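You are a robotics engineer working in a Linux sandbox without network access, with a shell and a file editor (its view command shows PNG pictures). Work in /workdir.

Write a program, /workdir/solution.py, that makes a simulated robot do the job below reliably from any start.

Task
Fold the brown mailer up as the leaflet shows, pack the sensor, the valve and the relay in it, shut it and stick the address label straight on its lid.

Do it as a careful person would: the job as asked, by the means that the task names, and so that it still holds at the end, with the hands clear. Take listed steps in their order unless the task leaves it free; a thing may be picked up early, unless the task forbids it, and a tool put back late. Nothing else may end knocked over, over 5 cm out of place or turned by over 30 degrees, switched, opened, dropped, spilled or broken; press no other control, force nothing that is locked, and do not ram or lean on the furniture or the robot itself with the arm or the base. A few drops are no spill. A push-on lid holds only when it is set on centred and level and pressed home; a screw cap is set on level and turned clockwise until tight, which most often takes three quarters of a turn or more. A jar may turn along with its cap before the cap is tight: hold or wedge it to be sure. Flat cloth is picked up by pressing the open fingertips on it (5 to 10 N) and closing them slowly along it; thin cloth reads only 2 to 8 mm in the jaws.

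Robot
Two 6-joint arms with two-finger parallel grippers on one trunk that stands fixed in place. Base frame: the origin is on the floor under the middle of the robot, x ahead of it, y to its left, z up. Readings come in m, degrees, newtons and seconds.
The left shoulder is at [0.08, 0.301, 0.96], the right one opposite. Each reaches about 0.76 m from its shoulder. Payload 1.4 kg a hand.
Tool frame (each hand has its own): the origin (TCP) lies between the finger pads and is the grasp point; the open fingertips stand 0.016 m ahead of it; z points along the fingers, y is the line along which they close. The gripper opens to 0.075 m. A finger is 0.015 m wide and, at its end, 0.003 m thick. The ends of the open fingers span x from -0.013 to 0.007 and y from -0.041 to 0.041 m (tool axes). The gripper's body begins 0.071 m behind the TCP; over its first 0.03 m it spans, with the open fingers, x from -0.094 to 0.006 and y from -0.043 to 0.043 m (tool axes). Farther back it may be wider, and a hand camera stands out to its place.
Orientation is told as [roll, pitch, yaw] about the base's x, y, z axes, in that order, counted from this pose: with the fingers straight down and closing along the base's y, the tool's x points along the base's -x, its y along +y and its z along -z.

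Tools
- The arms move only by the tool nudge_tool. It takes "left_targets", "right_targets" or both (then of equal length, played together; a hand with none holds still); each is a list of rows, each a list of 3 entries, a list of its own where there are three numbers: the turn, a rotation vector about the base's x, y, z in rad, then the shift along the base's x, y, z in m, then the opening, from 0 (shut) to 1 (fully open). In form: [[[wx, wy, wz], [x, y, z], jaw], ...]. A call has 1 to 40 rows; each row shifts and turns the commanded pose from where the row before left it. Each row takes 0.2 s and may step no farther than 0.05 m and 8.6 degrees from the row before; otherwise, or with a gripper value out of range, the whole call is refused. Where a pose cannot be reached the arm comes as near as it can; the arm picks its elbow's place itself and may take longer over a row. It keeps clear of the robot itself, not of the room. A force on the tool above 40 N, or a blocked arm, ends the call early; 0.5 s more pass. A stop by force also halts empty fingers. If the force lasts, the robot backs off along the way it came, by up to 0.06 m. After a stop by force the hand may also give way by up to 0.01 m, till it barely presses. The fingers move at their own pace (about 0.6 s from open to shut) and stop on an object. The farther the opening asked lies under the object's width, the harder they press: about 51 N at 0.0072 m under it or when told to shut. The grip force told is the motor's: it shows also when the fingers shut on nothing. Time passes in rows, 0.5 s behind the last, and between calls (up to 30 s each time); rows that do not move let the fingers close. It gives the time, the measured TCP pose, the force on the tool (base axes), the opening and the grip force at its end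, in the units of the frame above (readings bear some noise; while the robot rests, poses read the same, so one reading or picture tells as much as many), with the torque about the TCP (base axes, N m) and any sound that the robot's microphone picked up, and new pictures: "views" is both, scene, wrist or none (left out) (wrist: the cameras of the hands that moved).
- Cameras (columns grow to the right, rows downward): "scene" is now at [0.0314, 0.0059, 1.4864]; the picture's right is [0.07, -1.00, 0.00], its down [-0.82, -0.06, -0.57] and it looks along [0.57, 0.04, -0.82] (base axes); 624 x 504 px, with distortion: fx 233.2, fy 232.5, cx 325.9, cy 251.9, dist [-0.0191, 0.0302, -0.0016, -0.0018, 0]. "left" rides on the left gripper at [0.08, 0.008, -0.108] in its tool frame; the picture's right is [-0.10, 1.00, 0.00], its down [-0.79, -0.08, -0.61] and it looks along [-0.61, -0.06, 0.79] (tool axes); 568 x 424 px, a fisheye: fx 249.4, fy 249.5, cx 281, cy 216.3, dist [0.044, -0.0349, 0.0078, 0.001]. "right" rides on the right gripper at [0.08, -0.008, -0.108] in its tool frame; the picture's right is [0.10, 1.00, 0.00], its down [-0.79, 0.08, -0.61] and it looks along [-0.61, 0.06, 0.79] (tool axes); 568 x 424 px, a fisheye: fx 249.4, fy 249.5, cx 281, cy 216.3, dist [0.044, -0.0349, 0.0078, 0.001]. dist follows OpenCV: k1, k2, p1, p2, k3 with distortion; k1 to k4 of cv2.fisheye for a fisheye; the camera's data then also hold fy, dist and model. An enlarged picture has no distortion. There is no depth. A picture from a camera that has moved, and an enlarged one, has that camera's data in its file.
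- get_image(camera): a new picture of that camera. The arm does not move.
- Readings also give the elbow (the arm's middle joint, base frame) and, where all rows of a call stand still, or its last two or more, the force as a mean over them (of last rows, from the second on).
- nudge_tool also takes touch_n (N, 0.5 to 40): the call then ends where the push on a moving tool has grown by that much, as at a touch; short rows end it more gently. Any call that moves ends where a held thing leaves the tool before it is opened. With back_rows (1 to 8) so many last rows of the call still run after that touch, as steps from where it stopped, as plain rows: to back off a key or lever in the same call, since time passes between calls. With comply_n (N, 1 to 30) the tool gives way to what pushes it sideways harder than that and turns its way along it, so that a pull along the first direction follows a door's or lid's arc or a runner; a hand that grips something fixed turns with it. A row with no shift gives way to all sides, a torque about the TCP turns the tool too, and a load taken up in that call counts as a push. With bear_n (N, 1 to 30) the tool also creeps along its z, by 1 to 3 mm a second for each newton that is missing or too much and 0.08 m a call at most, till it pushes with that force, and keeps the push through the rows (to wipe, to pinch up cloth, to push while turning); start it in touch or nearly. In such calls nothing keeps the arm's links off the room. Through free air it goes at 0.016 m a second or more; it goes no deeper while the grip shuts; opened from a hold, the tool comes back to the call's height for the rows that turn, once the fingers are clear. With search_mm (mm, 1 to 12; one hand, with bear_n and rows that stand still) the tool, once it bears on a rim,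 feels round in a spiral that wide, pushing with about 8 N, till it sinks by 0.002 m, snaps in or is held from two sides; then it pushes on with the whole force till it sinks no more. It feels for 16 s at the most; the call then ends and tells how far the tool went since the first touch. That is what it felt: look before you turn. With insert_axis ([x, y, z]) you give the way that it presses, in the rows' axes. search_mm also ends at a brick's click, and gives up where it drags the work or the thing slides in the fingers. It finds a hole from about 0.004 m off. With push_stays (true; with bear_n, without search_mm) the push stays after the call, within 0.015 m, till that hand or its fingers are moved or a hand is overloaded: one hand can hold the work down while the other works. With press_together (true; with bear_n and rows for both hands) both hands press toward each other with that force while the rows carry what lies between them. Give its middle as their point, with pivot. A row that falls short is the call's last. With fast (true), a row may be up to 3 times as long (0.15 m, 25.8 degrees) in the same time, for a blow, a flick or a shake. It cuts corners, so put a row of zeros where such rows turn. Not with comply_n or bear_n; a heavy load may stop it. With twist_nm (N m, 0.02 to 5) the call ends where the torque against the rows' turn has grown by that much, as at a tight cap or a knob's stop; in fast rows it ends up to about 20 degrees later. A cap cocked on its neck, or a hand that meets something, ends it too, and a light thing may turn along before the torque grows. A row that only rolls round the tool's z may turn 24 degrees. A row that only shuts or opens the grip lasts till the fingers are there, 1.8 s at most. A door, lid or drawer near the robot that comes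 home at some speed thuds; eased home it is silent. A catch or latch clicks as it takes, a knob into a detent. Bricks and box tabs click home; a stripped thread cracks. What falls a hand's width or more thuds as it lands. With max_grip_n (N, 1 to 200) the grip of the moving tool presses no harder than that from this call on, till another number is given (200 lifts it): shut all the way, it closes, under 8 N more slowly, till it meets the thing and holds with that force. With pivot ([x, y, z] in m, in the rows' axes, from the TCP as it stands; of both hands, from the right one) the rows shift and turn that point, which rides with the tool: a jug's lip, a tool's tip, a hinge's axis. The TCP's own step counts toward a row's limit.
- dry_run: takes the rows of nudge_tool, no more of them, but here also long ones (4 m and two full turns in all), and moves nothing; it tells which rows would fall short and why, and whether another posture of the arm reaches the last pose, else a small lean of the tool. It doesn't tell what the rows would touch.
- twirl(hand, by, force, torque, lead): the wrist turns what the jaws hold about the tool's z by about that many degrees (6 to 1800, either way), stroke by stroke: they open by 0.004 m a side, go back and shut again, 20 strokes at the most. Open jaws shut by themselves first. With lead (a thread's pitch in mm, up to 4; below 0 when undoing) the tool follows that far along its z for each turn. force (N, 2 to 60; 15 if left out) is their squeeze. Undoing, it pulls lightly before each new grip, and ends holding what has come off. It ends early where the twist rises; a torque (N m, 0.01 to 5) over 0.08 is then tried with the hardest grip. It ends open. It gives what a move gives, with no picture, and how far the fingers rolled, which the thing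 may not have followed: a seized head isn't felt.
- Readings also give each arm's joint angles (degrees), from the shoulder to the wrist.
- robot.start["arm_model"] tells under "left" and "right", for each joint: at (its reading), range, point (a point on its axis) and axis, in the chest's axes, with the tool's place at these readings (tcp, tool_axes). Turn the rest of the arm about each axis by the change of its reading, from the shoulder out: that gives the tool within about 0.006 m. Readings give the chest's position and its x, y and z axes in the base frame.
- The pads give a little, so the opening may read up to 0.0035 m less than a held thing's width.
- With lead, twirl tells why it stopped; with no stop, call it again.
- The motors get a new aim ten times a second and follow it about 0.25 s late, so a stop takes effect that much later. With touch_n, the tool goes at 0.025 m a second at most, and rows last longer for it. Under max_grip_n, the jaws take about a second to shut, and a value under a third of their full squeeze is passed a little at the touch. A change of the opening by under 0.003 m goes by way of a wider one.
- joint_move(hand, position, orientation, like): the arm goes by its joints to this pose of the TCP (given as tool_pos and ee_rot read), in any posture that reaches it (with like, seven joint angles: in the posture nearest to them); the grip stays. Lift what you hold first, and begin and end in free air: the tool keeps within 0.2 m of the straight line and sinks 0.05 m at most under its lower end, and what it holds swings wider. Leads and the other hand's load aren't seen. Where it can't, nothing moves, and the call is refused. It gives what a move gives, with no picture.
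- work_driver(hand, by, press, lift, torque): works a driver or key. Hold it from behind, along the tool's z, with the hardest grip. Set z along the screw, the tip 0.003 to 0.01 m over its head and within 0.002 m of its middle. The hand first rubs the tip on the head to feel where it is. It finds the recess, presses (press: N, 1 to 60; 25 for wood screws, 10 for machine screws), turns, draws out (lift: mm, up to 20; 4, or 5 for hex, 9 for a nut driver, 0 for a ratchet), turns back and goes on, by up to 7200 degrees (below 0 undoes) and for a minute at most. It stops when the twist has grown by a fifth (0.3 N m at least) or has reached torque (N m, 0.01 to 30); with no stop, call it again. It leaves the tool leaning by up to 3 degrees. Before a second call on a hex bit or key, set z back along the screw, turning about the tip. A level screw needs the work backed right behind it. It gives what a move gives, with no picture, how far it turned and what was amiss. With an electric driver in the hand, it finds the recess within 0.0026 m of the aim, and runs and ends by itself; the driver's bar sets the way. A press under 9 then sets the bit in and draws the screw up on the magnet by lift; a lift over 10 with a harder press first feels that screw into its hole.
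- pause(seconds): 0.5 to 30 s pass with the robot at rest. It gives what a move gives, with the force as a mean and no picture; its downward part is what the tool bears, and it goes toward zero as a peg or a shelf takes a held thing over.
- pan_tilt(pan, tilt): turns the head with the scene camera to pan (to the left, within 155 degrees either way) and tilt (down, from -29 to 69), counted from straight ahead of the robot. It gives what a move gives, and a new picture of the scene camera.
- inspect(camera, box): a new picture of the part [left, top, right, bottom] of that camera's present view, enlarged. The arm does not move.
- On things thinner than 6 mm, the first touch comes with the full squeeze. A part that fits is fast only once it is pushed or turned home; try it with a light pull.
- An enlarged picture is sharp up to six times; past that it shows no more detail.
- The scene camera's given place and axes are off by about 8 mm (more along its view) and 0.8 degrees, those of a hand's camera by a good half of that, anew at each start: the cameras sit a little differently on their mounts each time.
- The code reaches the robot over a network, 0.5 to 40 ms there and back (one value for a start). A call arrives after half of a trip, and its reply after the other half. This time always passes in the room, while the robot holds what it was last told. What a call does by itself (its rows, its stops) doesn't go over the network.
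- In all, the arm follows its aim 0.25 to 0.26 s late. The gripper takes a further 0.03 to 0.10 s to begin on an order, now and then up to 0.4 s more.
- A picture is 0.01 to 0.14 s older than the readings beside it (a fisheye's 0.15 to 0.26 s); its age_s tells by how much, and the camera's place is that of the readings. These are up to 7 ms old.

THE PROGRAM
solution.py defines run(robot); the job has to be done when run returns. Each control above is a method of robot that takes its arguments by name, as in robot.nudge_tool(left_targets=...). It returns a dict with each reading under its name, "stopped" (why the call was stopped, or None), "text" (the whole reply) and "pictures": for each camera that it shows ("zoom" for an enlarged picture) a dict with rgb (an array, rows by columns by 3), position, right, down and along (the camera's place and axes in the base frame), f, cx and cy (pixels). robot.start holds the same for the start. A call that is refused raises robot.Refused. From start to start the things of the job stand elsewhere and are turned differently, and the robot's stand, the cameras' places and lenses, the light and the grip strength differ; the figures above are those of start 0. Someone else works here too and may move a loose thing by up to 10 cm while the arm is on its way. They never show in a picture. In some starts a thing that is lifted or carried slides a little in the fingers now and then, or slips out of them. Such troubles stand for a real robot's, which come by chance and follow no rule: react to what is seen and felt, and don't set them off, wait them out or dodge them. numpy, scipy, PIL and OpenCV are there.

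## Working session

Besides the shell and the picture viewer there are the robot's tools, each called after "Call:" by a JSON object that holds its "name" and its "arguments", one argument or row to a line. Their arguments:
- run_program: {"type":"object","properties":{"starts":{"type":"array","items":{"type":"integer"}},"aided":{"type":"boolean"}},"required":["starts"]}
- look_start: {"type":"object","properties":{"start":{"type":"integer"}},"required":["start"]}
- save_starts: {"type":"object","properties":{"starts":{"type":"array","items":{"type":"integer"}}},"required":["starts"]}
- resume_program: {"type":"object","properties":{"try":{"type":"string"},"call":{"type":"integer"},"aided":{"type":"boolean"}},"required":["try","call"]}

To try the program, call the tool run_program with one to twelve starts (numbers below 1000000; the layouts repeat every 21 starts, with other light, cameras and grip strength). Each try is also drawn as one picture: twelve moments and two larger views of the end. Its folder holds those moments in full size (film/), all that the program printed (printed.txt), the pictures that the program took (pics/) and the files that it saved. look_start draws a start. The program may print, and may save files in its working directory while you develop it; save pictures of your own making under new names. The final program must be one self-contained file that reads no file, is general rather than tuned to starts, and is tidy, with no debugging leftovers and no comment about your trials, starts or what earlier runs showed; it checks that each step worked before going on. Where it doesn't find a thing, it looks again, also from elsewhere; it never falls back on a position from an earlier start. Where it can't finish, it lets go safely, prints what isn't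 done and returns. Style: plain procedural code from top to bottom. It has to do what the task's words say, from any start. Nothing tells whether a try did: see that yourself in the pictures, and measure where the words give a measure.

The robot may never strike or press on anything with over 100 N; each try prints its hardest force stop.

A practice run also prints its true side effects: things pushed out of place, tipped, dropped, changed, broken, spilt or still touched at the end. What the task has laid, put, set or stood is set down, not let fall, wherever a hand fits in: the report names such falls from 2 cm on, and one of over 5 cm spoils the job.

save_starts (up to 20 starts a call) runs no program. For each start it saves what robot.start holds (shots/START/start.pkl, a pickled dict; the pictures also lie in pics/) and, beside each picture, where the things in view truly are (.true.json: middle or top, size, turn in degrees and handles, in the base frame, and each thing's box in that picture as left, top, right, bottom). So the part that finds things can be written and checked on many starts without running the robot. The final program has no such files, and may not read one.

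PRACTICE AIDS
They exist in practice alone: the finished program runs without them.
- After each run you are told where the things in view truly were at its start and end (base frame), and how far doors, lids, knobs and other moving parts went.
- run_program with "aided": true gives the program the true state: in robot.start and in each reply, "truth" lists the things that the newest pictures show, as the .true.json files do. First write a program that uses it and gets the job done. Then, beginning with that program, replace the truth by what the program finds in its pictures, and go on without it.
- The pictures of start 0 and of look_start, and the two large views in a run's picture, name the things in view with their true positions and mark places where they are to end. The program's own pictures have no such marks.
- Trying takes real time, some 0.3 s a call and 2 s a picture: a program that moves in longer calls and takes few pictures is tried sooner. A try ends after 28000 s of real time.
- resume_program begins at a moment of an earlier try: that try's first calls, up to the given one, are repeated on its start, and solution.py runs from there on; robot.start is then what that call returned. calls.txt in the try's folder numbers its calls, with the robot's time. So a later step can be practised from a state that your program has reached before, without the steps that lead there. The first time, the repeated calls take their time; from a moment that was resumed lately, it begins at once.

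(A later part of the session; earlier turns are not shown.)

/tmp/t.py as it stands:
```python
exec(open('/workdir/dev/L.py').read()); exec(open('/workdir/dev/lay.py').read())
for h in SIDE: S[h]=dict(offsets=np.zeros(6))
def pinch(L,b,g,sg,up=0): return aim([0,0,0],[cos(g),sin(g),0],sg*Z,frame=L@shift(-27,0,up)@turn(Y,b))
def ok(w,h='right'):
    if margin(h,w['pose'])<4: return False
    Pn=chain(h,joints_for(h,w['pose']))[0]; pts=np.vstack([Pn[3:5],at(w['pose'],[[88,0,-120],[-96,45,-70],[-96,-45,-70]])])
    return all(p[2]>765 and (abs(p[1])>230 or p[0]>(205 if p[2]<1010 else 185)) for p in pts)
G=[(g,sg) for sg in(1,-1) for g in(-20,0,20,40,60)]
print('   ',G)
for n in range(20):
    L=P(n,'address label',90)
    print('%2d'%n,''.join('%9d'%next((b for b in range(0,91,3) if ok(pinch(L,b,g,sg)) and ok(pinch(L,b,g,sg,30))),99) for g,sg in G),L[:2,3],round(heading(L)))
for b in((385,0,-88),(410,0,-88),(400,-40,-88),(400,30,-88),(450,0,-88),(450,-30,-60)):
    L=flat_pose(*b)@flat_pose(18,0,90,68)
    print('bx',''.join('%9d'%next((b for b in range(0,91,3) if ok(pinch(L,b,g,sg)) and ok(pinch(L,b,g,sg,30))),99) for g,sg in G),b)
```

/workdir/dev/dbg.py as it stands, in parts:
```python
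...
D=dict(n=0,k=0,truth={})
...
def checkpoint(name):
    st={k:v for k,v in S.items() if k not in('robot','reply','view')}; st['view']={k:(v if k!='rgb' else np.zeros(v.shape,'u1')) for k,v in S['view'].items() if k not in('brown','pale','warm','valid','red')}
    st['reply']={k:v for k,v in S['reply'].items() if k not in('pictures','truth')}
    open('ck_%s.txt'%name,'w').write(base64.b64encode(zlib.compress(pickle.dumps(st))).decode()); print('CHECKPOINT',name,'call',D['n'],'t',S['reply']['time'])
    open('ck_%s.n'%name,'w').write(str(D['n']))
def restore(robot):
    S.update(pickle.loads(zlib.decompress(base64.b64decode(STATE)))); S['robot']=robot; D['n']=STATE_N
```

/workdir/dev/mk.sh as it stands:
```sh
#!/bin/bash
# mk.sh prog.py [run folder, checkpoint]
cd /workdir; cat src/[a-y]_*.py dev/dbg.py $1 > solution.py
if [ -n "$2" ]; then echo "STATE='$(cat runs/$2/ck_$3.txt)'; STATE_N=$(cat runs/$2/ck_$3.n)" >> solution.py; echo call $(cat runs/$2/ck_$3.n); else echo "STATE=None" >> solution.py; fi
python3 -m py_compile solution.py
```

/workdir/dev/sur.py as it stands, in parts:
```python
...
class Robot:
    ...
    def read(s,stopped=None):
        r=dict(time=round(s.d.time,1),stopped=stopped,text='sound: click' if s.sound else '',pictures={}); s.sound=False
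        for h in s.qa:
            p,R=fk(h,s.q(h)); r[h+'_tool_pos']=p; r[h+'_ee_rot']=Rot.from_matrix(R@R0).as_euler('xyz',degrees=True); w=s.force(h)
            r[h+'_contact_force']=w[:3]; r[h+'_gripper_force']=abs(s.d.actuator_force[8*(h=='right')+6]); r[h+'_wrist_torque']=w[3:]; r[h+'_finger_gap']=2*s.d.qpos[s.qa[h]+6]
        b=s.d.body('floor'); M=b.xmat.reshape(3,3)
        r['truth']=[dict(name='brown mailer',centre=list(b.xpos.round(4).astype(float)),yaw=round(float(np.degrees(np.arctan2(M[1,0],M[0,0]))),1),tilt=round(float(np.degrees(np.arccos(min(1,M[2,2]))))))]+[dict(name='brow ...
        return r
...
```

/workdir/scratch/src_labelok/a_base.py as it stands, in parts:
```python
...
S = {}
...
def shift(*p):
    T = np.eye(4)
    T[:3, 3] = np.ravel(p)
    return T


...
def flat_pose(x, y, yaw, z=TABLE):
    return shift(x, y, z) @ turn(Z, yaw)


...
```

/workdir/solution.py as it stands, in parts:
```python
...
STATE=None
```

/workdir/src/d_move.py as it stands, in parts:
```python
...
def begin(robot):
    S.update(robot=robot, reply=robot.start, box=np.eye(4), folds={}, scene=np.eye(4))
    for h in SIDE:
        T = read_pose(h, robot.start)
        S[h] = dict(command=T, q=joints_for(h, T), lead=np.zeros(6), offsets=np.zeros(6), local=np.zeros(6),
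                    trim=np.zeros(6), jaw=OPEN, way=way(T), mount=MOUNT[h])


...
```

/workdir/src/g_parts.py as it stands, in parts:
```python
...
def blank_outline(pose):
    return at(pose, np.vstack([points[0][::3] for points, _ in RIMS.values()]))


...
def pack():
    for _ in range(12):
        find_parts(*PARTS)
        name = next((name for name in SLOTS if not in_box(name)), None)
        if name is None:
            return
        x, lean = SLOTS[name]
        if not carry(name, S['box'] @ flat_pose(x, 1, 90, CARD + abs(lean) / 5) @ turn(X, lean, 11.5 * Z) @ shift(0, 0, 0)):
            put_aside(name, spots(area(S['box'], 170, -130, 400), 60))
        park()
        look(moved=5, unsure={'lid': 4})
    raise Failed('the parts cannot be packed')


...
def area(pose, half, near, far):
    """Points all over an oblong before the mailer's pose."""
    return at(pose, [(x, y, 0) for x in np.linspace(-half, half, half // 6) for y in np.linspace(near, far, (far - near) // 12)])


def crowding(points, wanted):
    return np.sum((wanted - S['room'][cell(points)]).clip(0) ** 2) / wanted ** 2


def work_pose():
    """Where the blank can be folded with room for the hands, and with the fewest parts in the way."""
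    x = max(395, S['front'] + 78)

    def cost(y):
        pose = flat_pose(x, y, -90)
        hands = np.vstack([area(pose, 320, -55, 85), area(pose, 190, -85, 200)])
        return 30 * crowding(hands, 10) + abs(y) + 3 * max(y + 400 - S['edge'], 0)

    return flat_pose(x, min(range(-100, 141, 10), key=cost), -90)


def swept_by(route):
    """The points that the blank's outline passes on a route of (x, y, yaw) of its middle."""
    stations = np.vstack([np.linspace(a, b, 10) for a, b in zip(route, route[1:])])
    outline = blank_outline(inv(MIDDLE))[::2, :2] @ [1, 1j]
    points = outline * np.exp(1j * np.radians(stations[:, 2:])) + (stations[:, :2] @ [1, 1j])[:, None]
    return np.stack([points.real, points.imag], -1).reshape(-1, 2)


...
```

```bash
cd /workdir; cat src/h_lid.py src/i_label.py
```

```text
# ---------------------------------------------------------------- shutting the lid

CORNER = 40  # how far from the tuck flap's crease the fingertips lie
BIAS, RAD = 0.5, 1
TUCK = 114  # how far the tuck flap is bent; it clears the front wall from 105 degrees on


def lid_angle():
    return S['folds']['back'] + S['folds'].get('lid', 0) - 90


def panel(name, lid, **more):
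    """The pose of a panel with the lid at an angle from upright; in the end the back wall gives way."""
    back = np.interp(lid, [20, 50], [S['folds']['back'], 88])
    return S['box'] @ panel_poses({**S['folds'], 'back': back, 'lid': lid + 90 - back, **more})[name]


def backed(w, by, **more):
    """The same way, drawn back along the fingers."""
    return shifted(w, -by * Z, np.zeros(3), frame=w['pose'], **more)


def steer(h, hold, ways, step=8):
    """Like pinned, but after each way the command is corrected by what the hand has missed it by."""
    for w in ways:
        pinned(h, hold, [w], step)
        debug('steer', miss(h), S['box'][:3, :3].T @ S[h]['trim'][:3])
        S[h]['trim'][:3] = np.clip(S[h]['trim'][:3] - 0.6 * S['box'][:3, :3] @ miss(h), -30, 30)


def on_wing(h, angle, down=0):
    """The way that pinches a wing of the upright lid."""
    s, name = SIDE[h], 'wing' + LETTER[h]
    w = aim([-116 * s, 194, CARD / 2], [s * sin(62), -cos(62), 0], -s * Z, frame=panel(name, lid_angle(), **{name: angle}), jaw=0)
    return {**w, 'force': -down * Z}


def turn_wings():
    """Pinches both wings and turns them in, one after the other."""
    travel(**{h: [shifted(backed(on_wing(h, 0), 60), [-40 * SIDE[h], 0, 20], jaw=40), backed(on_wing(h, 0), 45)] for h in SIDE})
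    move(step=12, **{h: [backed(on_wing(h, 0), 0)] for h in SIDE})
    for h in SIDE:
        settle(h, close=2, tries=2)
    move(rest=2, **{h: [on_wing(h, 0)] for h in SIDE})
    rep('left', 'pinch'); rep('right', 'pinch')
    there = (60, 80, 100, 115, 115, 100, 80, 55)
    angles = [(a, a) for a in (0, 20, 40)] + [(a, 40) for a in there] + [(55, a) for a in there]
    move(step=14, **{h: [on_wing(h, pair[i], 1) for pair in angles] for i, h in enumerate(SIDE)})
    move(step=15, **{h: [on_wing(h, 55)] + [backed(on_wing(h, 55), 0, jaw=30)] * 2 + [backed(on_wing(h, 55), 50)] for h in SIDE})
    S['folds'].update(wingL=55, wingR=55)
    park()


def round_wing(h, angle, effort=1):
    """The way of one finger on a wing's outer face, while the other one comes behind the lid."""
    s = SIDE[h]
    along, normal = -s * X * cos(angle) + Z * sin(angle), s * X * sin(angle) + Z * cos(angle)
    place = [-82.7 * s, 186, CARD / 2] + 40 * along - 2 * normal
    jaw = place[2] + np.interp(angle, [90, 135], [12, 2])
    force = np.interp(angle, [50, 100, 140, 170], [0, 5, 5, 0]) * s * X + np.interp(angle, [50, 70, 100], [0, 1, 0]) * Z
    return aim(place, [s * sin(70), -cos(70), 0], -s * Z, [-6, -s * jaw / 2, 16], effort * force, panel('lid', lid_angle()), jaw=jaw)


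def flatten_wing(h):
    """Squeezes a wing flat onto the lid, so that it then stays square to it."""
    s, g = SIDE[h], OTHER[h]
    hold = aim([30 * s, -61, 42], [-0.45 * s, 0, -1], -s * Y, force=-14 * Z, jaw=0)
    rest = S['folds']['wing' + LETTER[h]]
    first = round_wing(h, rest - 12, 0)
    travel(**{h: [shifted(first, [-60 * s, 0, 20], jaw=first['jaw']), shifted(first, -10 * s * X)], g: [idle(hold, 90, jaw=30), idle(hold, 40)]})
    move(step=10, **{h: [first], g: [idle(hold)] + [idle(hold, jaw=0)] * 3 + [hold]})
    steer(h, hold, [round_wing(h, a) for a in np.linspace(rest + 10, 135, 5)], 9)
    peek('swept', c=(0, 40, 110), half=200)
    pinned(h, hold, [round_wing(h, 150), shifted(round_wing(h, 178), -8 * s * X, jaw=0)] + [shifted(round_wing(h, 178), -8 * s * X, jaw=0)] * 3, 9)
    rep(h, 'flat'); peek('flat', c=(0, 40, 110), half=200)
    S[h]['trim'] = np.zeros(6)
    pinned(h, hold, [shifted(round_wing(h, a, 0), -8 * s * X, jaw=round_wing(h, a)['jaw']) for a in (165, 145, 125, 105)] + [
        shifted(round_wing(h, 90, 0), [-15 * s, -5, 0], jaw=70), shifted(round_wing(h, 90, 0), [-70 * s, -5, 20])], 14)
    lift(90, **{g: 30})
    S['folds']['wing' + LETTER[h]] = 95
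    park()


def on_rim(h):
    """The way of shut fingers that hold the box down by the top of a side wall."""
    s = SIDE[h]
    return aim([-90 * s, -25, 69], [s * sin(42), 0.25, -cos(42)], -X, [3, 2.5 * s, 16], -14 * Z, jaw=0)


def hold_rim():
    hold = on_rim('right')
    travel(right=[shifted(backed(hold, 70), -30 * Y, jaw=0), idle(hold, 10)])
    settle('right', close=1)
    move(step=8, right=[idle(hold), hold])
    return hold


def turn_tuck(hold):
    """Pinches the tuck flap and turns it forward, while the lid leans back to give the wrist room."""
    upright = lid_angle()

    def pinch(lid, tuck, push=0):
        return aim([-38, 274, CARD / 2], [sin(40), -cos(40), 0], -Z, frame=panel('tuck', lid, tuck=tuck), jaw=0) | {
            'force': -push * panel('lid', lid)[:3, 2]}

    first = pinch(upright, S['folds'].get('tuck', 0))
    travel(left=[shifted(backed(first, 55), -50 * X, jaw=40), backed(first, 50)])
    move(step=10, left=[backed(first, 0)])
    settle('left', close=2, tries=2)
    move(rest=2, left=[first])
    back = next(a for a in range(-24, -46, -2) if margin('left', pinch(a, TUCK + 2)['pose']) > 1 or a < -42)
    pinned('left', hold, [pinch(upright + t * (back - upright), t * (TUCK + 2), 1.5 + 1.5 * t) for t in np.linspace(0.15, 1, 8)], 10)
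    rep('left', 'turned %d' % back); peek('turned', c=(0, 40, 110), half=200)
    rest = 0.56 * TUCK - 7
    pinned('left', hold, [pinch(back + t * (25 - back), TUCK + t * (rest - 22 - TUCK), 3 - 4.5 * t) for t in np.linspace(0.2, 1, 5)], 14)
    free = backed(pinch(8, rest), 0, jaw=30)
    pinned('left', hold, [pinch(8, rest), free, free, backed(free, 55), shifted(backed(free, 55), -60 * X)], 15)
    S['folds'].update(lid=98 - S['folds']['back'], tuck=rest)


def astride(place, lean, point, force, jaw):
    """The way of the left hand, which comes from the side and has its fingers one behind the other."""
    return aim(place, 1.8 * X + Y * sin(lean) - Z * cos(lean), Y * cos(lean) + Z * sin(lean), point, force, jaw=jaw)


def on_corner(lid, tuck, effort=1):
    """The way with one fingertip on the lid and one on the tuck flap, and the crease between them close to the palm."""
    L, T = (inv(S['box']) @ panel(name, lid, tuck=tuck) for name in ('lid', 'tuck'))
    rear, front = at(L, [25, 239 - CORNER, -0.5]), at(T, [25, 239 + CORNER, -0.5])
    push = np.interp(tuck, [S['folds']['tuck'], TUCK], [0, 3.5])
    force = push * T[:3, 2] + (180 - push * (CORNER + 115 * cos(tuck))) / (115 - CORNER) * L[:3, 2] - BIAS * push * L[:3, 1]
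    return astride((rear + front) / 2, max(lid + tuck / 2 - 90, -50), [6, 0, 16], effort * force, np.linalg.norm(rear - front))


def on_lid(lid, lean, force, jaw=OPEN):
    """The way of the rear fingertip on the lid, which pushes square to it."""
    T = inv(S['box']) @ panel('lid', lid)
    return astride(at(T, [25, 239 - CORNER, -0.5]), lean, [6, jaw / 2, 16], force * T[:3, 2], jaw)


def shut_lid(hold):
    """Takes the corner of lid and tuck flap between the fingers, swings it down till the flap is in, and presses it home."""
    lid, tuck = lid_angle(), S['folds']['tuck']
    first = on_corner(lid, tuck, 0)
    travel(left=[shifted(first, [-70, 0, 70], jaw=first['jaw']), shifted(first, [-10, 12, 30])])
    move(step=10, left=[shifted(first, [0, 4, 4])])
    settle('left', close=2)
    trim = S['left']['trim'].copy()
    for t in np.linspace(0, 1, 6):
        now = max(lid, 26 + 24 * t)
        pinned('left', hold, [on_corner(now, tuck + t * (TUCK - tuck))])
        debug('steer', miss('left'), S['box'][:3, :3].T @ S['left']['trim'][:3])
        along = panel('lid', now)[:3, 1]
        off = S['box'][:3, :3] @ miss('left')
        S['left']['trim'][:3] -= 0.6 * (off - RAD * along * min(off @ along, 0))
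    pinned('left', hold, [on_corner(a, TUCK) for a in (56, 62, 68)], 6)
    rep('left'); peek('swing', c=(0, 20, 90), half=170)
    S['left']['trim'] = trim
    pinned('left', hold, [on_lid(70, 25, 3, 56), on_lid(73, 8, 3, 62), on_lid(78, -8, 4, 66)], 6)
    rep('left'); peek('let go', c=(0, 20, 90), half=170)
    said = pinned('left', hold, [on_lid(90, -10, 6, 66), on_lid(90, -10, 11, 66)], 6)
    rep('left', 'pressed'); peek('pressed', c=(0, 20, 60), half=150)
    lift(120, left=66, right=0)
    S['folds'].update(back=90, lid=90, tuck=90)
# ---------------------------------------------------------------- the label
# Its own axes: the origin is its middle, x runs from its free end toward the feeder, z up.

FEEDER = 75.0  # its height
PINCH = 18  # how much of the label goes between the fingers
DROOP = 11  # how far its other end then hangs down


def best_places(score, count):
    """The highest peaks of a stack of score maps, as (score, map, row, column)."""
    top, peaks = score.max(0), []
    for _ in range(count):
        i, j = np.unravel_index(top.argmax(), top.shape)
        peaks.append((top[i, j], score[:, i, j].argmax(), i, j))
        cv2.circle(top, (int(j), int(i)), 15, -9, -1)
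    return peaks


def label_guesses(pic):
    """Places where a pale oblong lies on a dark block."""
    grey = from_above(pic, scene_camera(pic), pic['rgb'].astype(np.float32).mean(2), FEEDER)
    grey = np.clip(grey / np.median(grey[60:160, 130:330]), 0.5, 0.9)
    x, y = np.mgrid[-105:106:3, -105:106:3]
    yaws, score = range(-60, 61, 6), []
    for yaw in yaws:
        u, v = x * cos(yaw) + y * sin(yaw), abs(y * cos(yaw) - x * sin(yaw))
        pale, dark = (abs(u) < 43) & (v < 28), (u > -10) & (u < 75) & (v < 54) & ((u > 49) | (v > 34))
        score.append(cv2.filter2D(grey, -1, pale / pale.sum() - dark / dark.sum()))
    guesses = [flat_pose(100 + 3 * i, -700 + 3 * j, yaws[k], TABLE + FEEDER) for s, k, i, j in best_places(np.array(score), 12) if s > 0.2]
    return [guess for guess in guesses if on_table(guess[:3, 3], 0)][:2]


def fit_label(pic, camera, guess, droop=0):
    """The pose of the label in its plane, from its pale rim; None where that does not show."""
    t = np.linspace(-0.9, 0.9, 20)[:, None]
    sides = ((45 * X, 30 * Y), (-45 * X, 30 * Y), (30 * Y, 45 * X), (-30 * Y, 45 * X))
    rim, out = np.vstack([a + t * b for a, b in sides]), np.vstack([unit(a) + 0 * t for a, _ in sides])
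    rim[:, 2] = -droop * ((rim[:, 0] + 45 - PINCH).clip(0) / (90 - PINCH)) ** 1.5
    grey = np.log(pic['rgb'].astype(np.float32).mean(2) + 10)
    for reach in (9, 5, 3, 2, 2):
        steps = np.arange(-reach - 1, reach + 1.1, 0.25)
        line = sample(grey, project(pic, at(inv(camera) @ guess, rim[:, None] + steps[:, None] * out[:, None])))
        fall = (line[:, :-8] - line[:, 8:]).clip(0) * (line[:, :-8] > np.percentile(line, 75) - 0.3)
        steps = steps[4:-4]
        weight = (fall - 0.6 * fall.max(1, keepdims=True)).clip(0) * (abs(steps - steps[fall.argmax(1), None]) < 2)
        offset, good = weight @ steps / (weight.sum(1) + 1e-9), fall.max(1) > 0.12
        J = np.column_stack([out[:, :2], np.radians(np.cross(rim, out)[:, 2])])[good]
        fit = least_squares(lambda v: np.r_[J @ v - offset[good], v / 20], np.zeros(3), loss='cauchy', f_scale=reach / 3)
        guess = guess @ flat_pose(*fit.x, 0)
    debug('label', guess[:3, 3], round(heading(guess), 1), (abs(fit.fun[:-3]) < 1.2).sum())
    return guess if (abs(fit.fun[:-3]) < 1.2).mean() * len(J) > (0.35 if droop else 0.55) * len(rim) else None


def find_label():
    travel(right=[aside('right')])
    for pan, tilt in ((0, 58), (-25, 55), (-40, 48)):
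        S['view'] = prepare(dict(call('pan_tilt', pan=pan, tilt=tilt)['pictures']['scene']))
        for guess in label_guesses(S['view']):
            pic = enlarged(guess[:3, 3], 130)
            label = fit_label(pic, scene_camera(pic), guess)
            if label is not None:
                return label
    raise Failed('the label is not to be seen')


def by_label(label, grasp, pitch, **more):
    """The way of the right hand that pinches the label's free end, which is bent up by the pitch."""
    slant, sign = grasp
    return aim([0, 0, 0], [cos(slant), sin(slant), 0], sign * Z, frame=label @ shift(PINCH - 45, 0, 0) @ turn(Y, pitch), **more)


def least_pitch(label, grasp):
    """The flattest pitch at which the arm can make that pinch, and from 40 mm higher too."""
    for pitch in range(24, 60, 3):
        if all(roomy('right', by_label(label @ shift(*p), grasp, pitch)['pose']) for p in ((0, 0, 0), (-35, 0, 12), (10, 0, 60))):
            return pitch
    return 99


def on_the_lid():
    """The pose that the label is to have, as the leaflet shows it."""
    return S['box'] @ flat_pose(18, -2, 90, 68)


def take_label(label):
    """Pinches the label's free end and peels it off the feeder; returns how it is held."""
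    grasp = min(((slant, sign) for sign in (1, -1) for slant in (20, 10, 0, -10)),
                key=lambda g: least_pitch(label, g) + 1.5 * least_pitch(on_the_lid(), g))
    pitch = least_pitch(label, grasp)
    debug('grasp', grasp, pitch, least_pitch(on_the_lid(), grasp))
    w = by_label(label, grasp, pitch)
    travel(right=[shifted(backed(w, 35), 90 * Z, jaw=36)])
    peek('over', 'right')
    travel(right=[backed(w, 35)])
    settle('right', close=2)
    move(step=8, right=[backed(w, 0)])
    settle('right')
    move(rest=2, right=[{**w, 'jaw': 0}])
    rep('right')
    move(step=6, right=[by_label(label @ shift(x, 0, z), grasp, pitch) for x, z in ((2, 15), (7, 32), (14, 50), (14, 90))])
    return grasp


def lay_label(grasp):
    """Sets the label's far edge on the lid, and lays the label down from there."""
    goal, free = on_the_lid(), 90 - PINCH
    pitch = least_pitch(goal, grasp)

    def held(height, above=0):
        return by_label(goal @ shift(free - np.sqrt(free ** 2 - height ** 2), 0, height + above), grasp, pitch)

    touch = free * sin(pitch + np.degrees(DROOP / free))
    travel(right=[held(touch, 80), held(touch, 30)])
    settle('right', close=2)
    pic = enlarged(goal[:3, 3] + 60 * Z, 130)
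    meant = tool_pose('right') @ inv(by_label(np.eye(4), grasp, 0)['pose'])
    seen = fit_label(pic, scene_camera(pic), meant, DROOP)
    peek('hover', c=(0, 0, 68), half=130)
    fix = np.eye(4)
    if seen is not None:
        debug('off', (inv(meant) @ seen)[:2, 3], heading(inv(meant) @ seen))
    down = [{**w, 'pose': w['pose'] @ fix} for w in [held(touch, 14), held(touch, 4)] + [held(h) for h in np.linspace(touch, 12, 5)]]
    move(step=6, right=down[:1])
    rep('right')
    move(step=4, right=down[1:4])
    move(step=4, right=down[3:])
    rep('right'); peek('laid', c=(0, 0, 68), half=130)
    hold = aim([16, 22, 68], [sin(40), 0, -cos(40)], Y, [6, 0, 16], -8 * Z, jaw=0)
    travel(left=[shifted(idle(hold, 70), -40 * X, jaw=0), idle(hold, 15)])
    move(step=6, left=[idle(hold), hold])
    move(step=4, right=[{**down[-1], 'jaw': 10}] * 2 + [shifted(down[-1], -12 * Y)])
    move(step=5, right=[shifted(down[-1], [0, -30, 2]), shifted(down[-1], [10, -35, 50])])
    lift(30, left=0)


def press_label():
    """Presses the label on with both fingertips, from its middle outward."""
    def tips(y, jaw, up=0, force=0):
        return aim([18, y, 68 + up], -Z, -X, force=-force * Z, jaw=jaw)

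    hold = on_rim('left')
    travel(left=[idle(hold, 30), idle(hold, 10)], right=[S['right']['way']])
    move(step=8, left=[idle(hold), hold])
    travel(right=[tips(0, 20, 60), tips(0, 20, 10)])
    settle('right', close=1.5)
    spots = [(y, jaw) for jaw in (20, 50) for y in (0, 13, 26, 38, -13, -26, -38)]
    move(step=15, right=[tips(*spot, *dab) for spot in spots for dab in ((8, 0), (0, 0), (0, 7), (0, 0), (8, 0))])
    lift(left=0, right=50)
    park()
```

```bash
cd /workdir; python3 - <<'E'
s=open('src/g_parts.py').read()
old=s[s.index("    x = max(395, S['front'] + 78)\n"):s.index("def swept_by")]
new='''    def cost(pose):
        x, y = pose[:2, 3]
        hands = np.vstack([area(pose, 320, -55, 85), area(pose, 190, -85, 200)])
        return 30 * crowding(hands, 10) + 10 * crowding(blank_outline(pose), 20) + abs(y) + 3 * max(y + 400 - S['edge'], 0) - x

    return min((flat_pose(max(x, S['front'] + 78), y, -90) for x in (378, 386, 395) for y in range(-100, 141, 10)), key=cost)


'''
s=s.replace(old,new).replace(" @ shift(0, 0, 0))",")")
open('src/g_parts.py','w').write(s)
E
cat scratch/t.py; cat scratch/tp.py; cat dev/go2.py; cat dev/t31.py; cat dev/o.py
```

```text
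exec(open('/workdir/scratch/tp.py').read())
I=[]; debug=lambda *a,**k:0
for n in range(12):
    P=pics(f'057_start{n}'); ok=cal(P); p=prepare(P[2]); t0=time.time(); S['view']=prepare(P[0]); find_table()
    S['parts']={k:see_part(k,p,scene_camera(p)) for k in PARTS}; map_room(S['parts'].values())
    for h in SIDE: S[h]=dict(offsets=np.zeros(6))
    im=bright(from_above(S['view'],scene_camera(S['view']),S['view']['rgb'])).copy()
    goal=work_pose(); route=plan_route(goal); later=shutting_pose(goal)
    hands = np.vstack([area(goal, 285, -45, 20), area(goal, 170, -130, 125), area(later, 165, -130, 400), blank_outline(goal)])
    taken=spots(swept_by(route), 55) | spots(hands, 50); im[taken]=im[taken]*0.8
    im[cell(swept_by(route))]=(0,120,255); im[cell(blank_outline(goal))]=(255,255,0); out=[]
    for k in PARTS:
        if taken[cell(S['parts'][k][:3,3])]:
            g=free_place(k,cv2.dilate(taken.astype(np.uint8), np.ones((7, 7))) > 0); pl=plan_grip(k,g); out.append((k,pl and (pl[0][0],round(wrap(heading(pl[1])-heading(S['parts'][k]),90)),pl[2]))); S['parts'][k]=g
            cv2.circle(im,tuple(int(v) for v in cell(g[:3,3])[::-1]),8,(255,0,255),-1)
    S['box']=later; S['folds']={'back':88}
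    for k,(x,lean) in SLOTS.items():
        pl=plan_grip(k,S['box'] @ flat_pose(x, 1, 90, CARD + abs(lean) / 5) @ turn(X, lean, 11.5 * Z)); out.append(pl and (round(wrap(heading(pl[1])-heading(S['parts'][k]),90)),pl[2]))
    print(n,goal[:2,3],later[:2,3],route.round().tolist(),'min room',S['room'][cell(swept_by(route))].min(),out,round(time.time()-t0,1)); I.append(im[::-1,::-1].copy())
sheet(I,4,390)
exec(open('/workdir/scratch/lg.py').read())
def cal(P):
    p=prepare(P[1]); t=P[0]['truth']['brown mailer']; B=flat_pose(t['centre'][0]*1000,t['centre'][1]*1000,t['yaw'])
    S['scene']=np.eye(4); T=sight(p,camera_pose(p),B); S['box']=B; S['folds']={}
    if T is not None: S['scene']=inv(camera_pose(p))@B@inv(T)
    return T is not None
"python3 dev/go2.py prog.py [film dt] [python lines run afterwards]"
import sys; sys.path.insert(0,'/workdir/dev')
import sur
exec(open('/workdir/dev/L.py').read()); D['sur']=True; SUR={}; STATE=None
NAMES={'front':'front wall','back':'back wall','lid':'lid','tuck':'tuck flap'}
for n,w in (('L','left'),('R','right')): NAMES.update({'front ear'+n:w+' front ear','back ear'+n:w+' back ear','wing'+n:w+' lid wing','outer'+n:w+' outer wall','top'+n:w+' wall top','inner'+n:w+' inner wall'})
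def look(h=None,*a,**k):
    call('inspect'); t=D['truth']['brown mailer']; debug('look'); S['box']=flat_pose(t['centre'][0]*1000,t['centre'][1]*1000,t['yaw']); S['folds']={k:D['truth'][v]['now'] for k,v in NAMES.items()}; return True
def find_mailer(): look(); return 0,0
def calibrate(*a): pass
def checkpoint(n): pass
exec(open(sys.argv[1]).read())
rb=sur.Robot(**SUR); rb.film(float(sys.argv[2]) if len(sys.argv)>2 else 2)
try: run(rb)
except Exception: print(traceback.format_exc()[-600:])
print('T',round(rb.d.time),rb.hits)
exec(sys.argv[3] if len(sys.argv)>3 else 'rb.sheet()')
import os
x0,y0,first=eval(os.environ.get('O',"(395,0,'left')"))
SUR=dict(pose=(x0/1000,y0/1000,-90),mu_f=1.0,mu_c=0.45)
HP=np.array([(x,s*y,z) for s in(1,-1) for x,y,z in[(6,2,16),(-6,2,16),(6,7,-8),(-27,7,-8),(6,15,-24),(-43,15,-24),(6,29,-46),(-72,29,-46)]])
BP=np.array([(x,y,z) for x in(-96,7) for y in(-45,45) for z in(-62,-84)]+[(100,0,-120),(88,0,-106),(-44,0,-190)])
ENV=[]; MIN={}; STEP=['']
_cf=command_for
def command_for(h,w):
    T=_cf(h,w); p=at(inv(S['box'])@w['pose'],np.vstack([HP+np.sign(HP[:,1:2])*[0,S[h]['jaw']/2,0],BP])); ENV.append(p)
    k=(STEP[0],h); q=joints_for(h,w['pose']); m=margin(h,w['pose'])
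    if m<MIN.get(k,(9,))[0]: MIN[k]=(round(m),q.round().astype(int).tolist())
    return T
def do(f,*a):
    STEP[0]=f.__name__+str([x for x in a if isinstance(x,str)]); n=len(rb.hits); r=f(*a); print('>>',STEP[0],round(rb.d.time),list(rb.hits)[n:]); return r
def run(robot):
    g=OTHER[first]
    begin(robot); look(); park()
    do(crease_back_ear,'left'); do(start_front_crease); park(); look(); do(crease_front); park(); look()
    do(crease_back_ear,'right'); do(crease_front_ear,'left'); do(crease_front_ear,'right'); park(); look()
    do(crease_side,first); lift(**{first:OPEN,g:36}); park(); look()
    hold=do(raise_back,g); do(roll_side,first,hold); park(); look(); do(press_side,first); park(); look()
    do(roll_side,g,do(crease_side,g)); park(); look(); do(press_side,g); park(); look()
"o.py run cols width n n n ... : montage of the program's own debug pictures"
import sys,glob,cv2,numpy as np
d=sys.argv[1]; d=d if '/' in d else f'/workdir/runs/{d}'; cols,w=int(sys.argv[2]),int(sys.argv[3]); a=sys.argv[4:]
F=sorted(glob.glob(d+'/o*.jpg'),key=lambda f:int(f.split('/o')[-1][:-4])); N=[int(f.split('/o')[-1][:-4]) for f in F]
if a: F=[f for f,n in zip(F,N) if any(int(x.split('-')[0])<=n<=int(x.split('-')[-1]) for x in a)]
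I=[]
for f in F:
    im=cv2.resize(cv2.imread(f),(w,int(w*0.78)),interpolation=cv2.INTER_AREA); cv2.putText(im,f.split('/o')[-1][:-4],(3,14),0,0.5,(0,0,255),2); I.append(im)
I+=[I[0]*0]*(-len(I)%cols); cv2.imwrite('/workdir/scratch/m.png',np.vstack([np.hstack(I[i:i+cols]) for i in range(0,len(I),cols)]))
```

```bash
cd /workdir; cat >> dev/dbg.py <<'E'
_print=print
def print(*a,**k):
    if D.get('sur') or D.get('replay') or not D.get('file'): return _print(*a,**k)
    with open('dbg.txt','a') as f: _print(*a,**k,file=f)
E
cat > dev/e32.py <<'E'
def run(robot):
    D['file']=True
    if STATE: restore(robot)
    else: begin(robot); S['step']=0
    try:
        while S['step']<len(STEPS):
            f=STEPS[S['step']]; f(); S['step']+=1; checkpoint(f.__name__)
            if f.__name__==globals().get('UNTIL'): break
    except Exception as e:
        print(traceback.format_exc()); _print('FAILED in',f.__name__,repr(e)[:200],'call',D['n'])
E
dev/mk.sh dev/e32.py; cat dev/L.py
```

```text
import glob,pickle,time,sys,json
for f in sorted(glob.glob('/workdir/src/[a-y]_*.py'))+['/workdir/dev/dbg.py']: exec(compile(open(f).read(),f,'exec'))
np.set_printoptions(precision=2,suppress=True,linewidth=200)
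```

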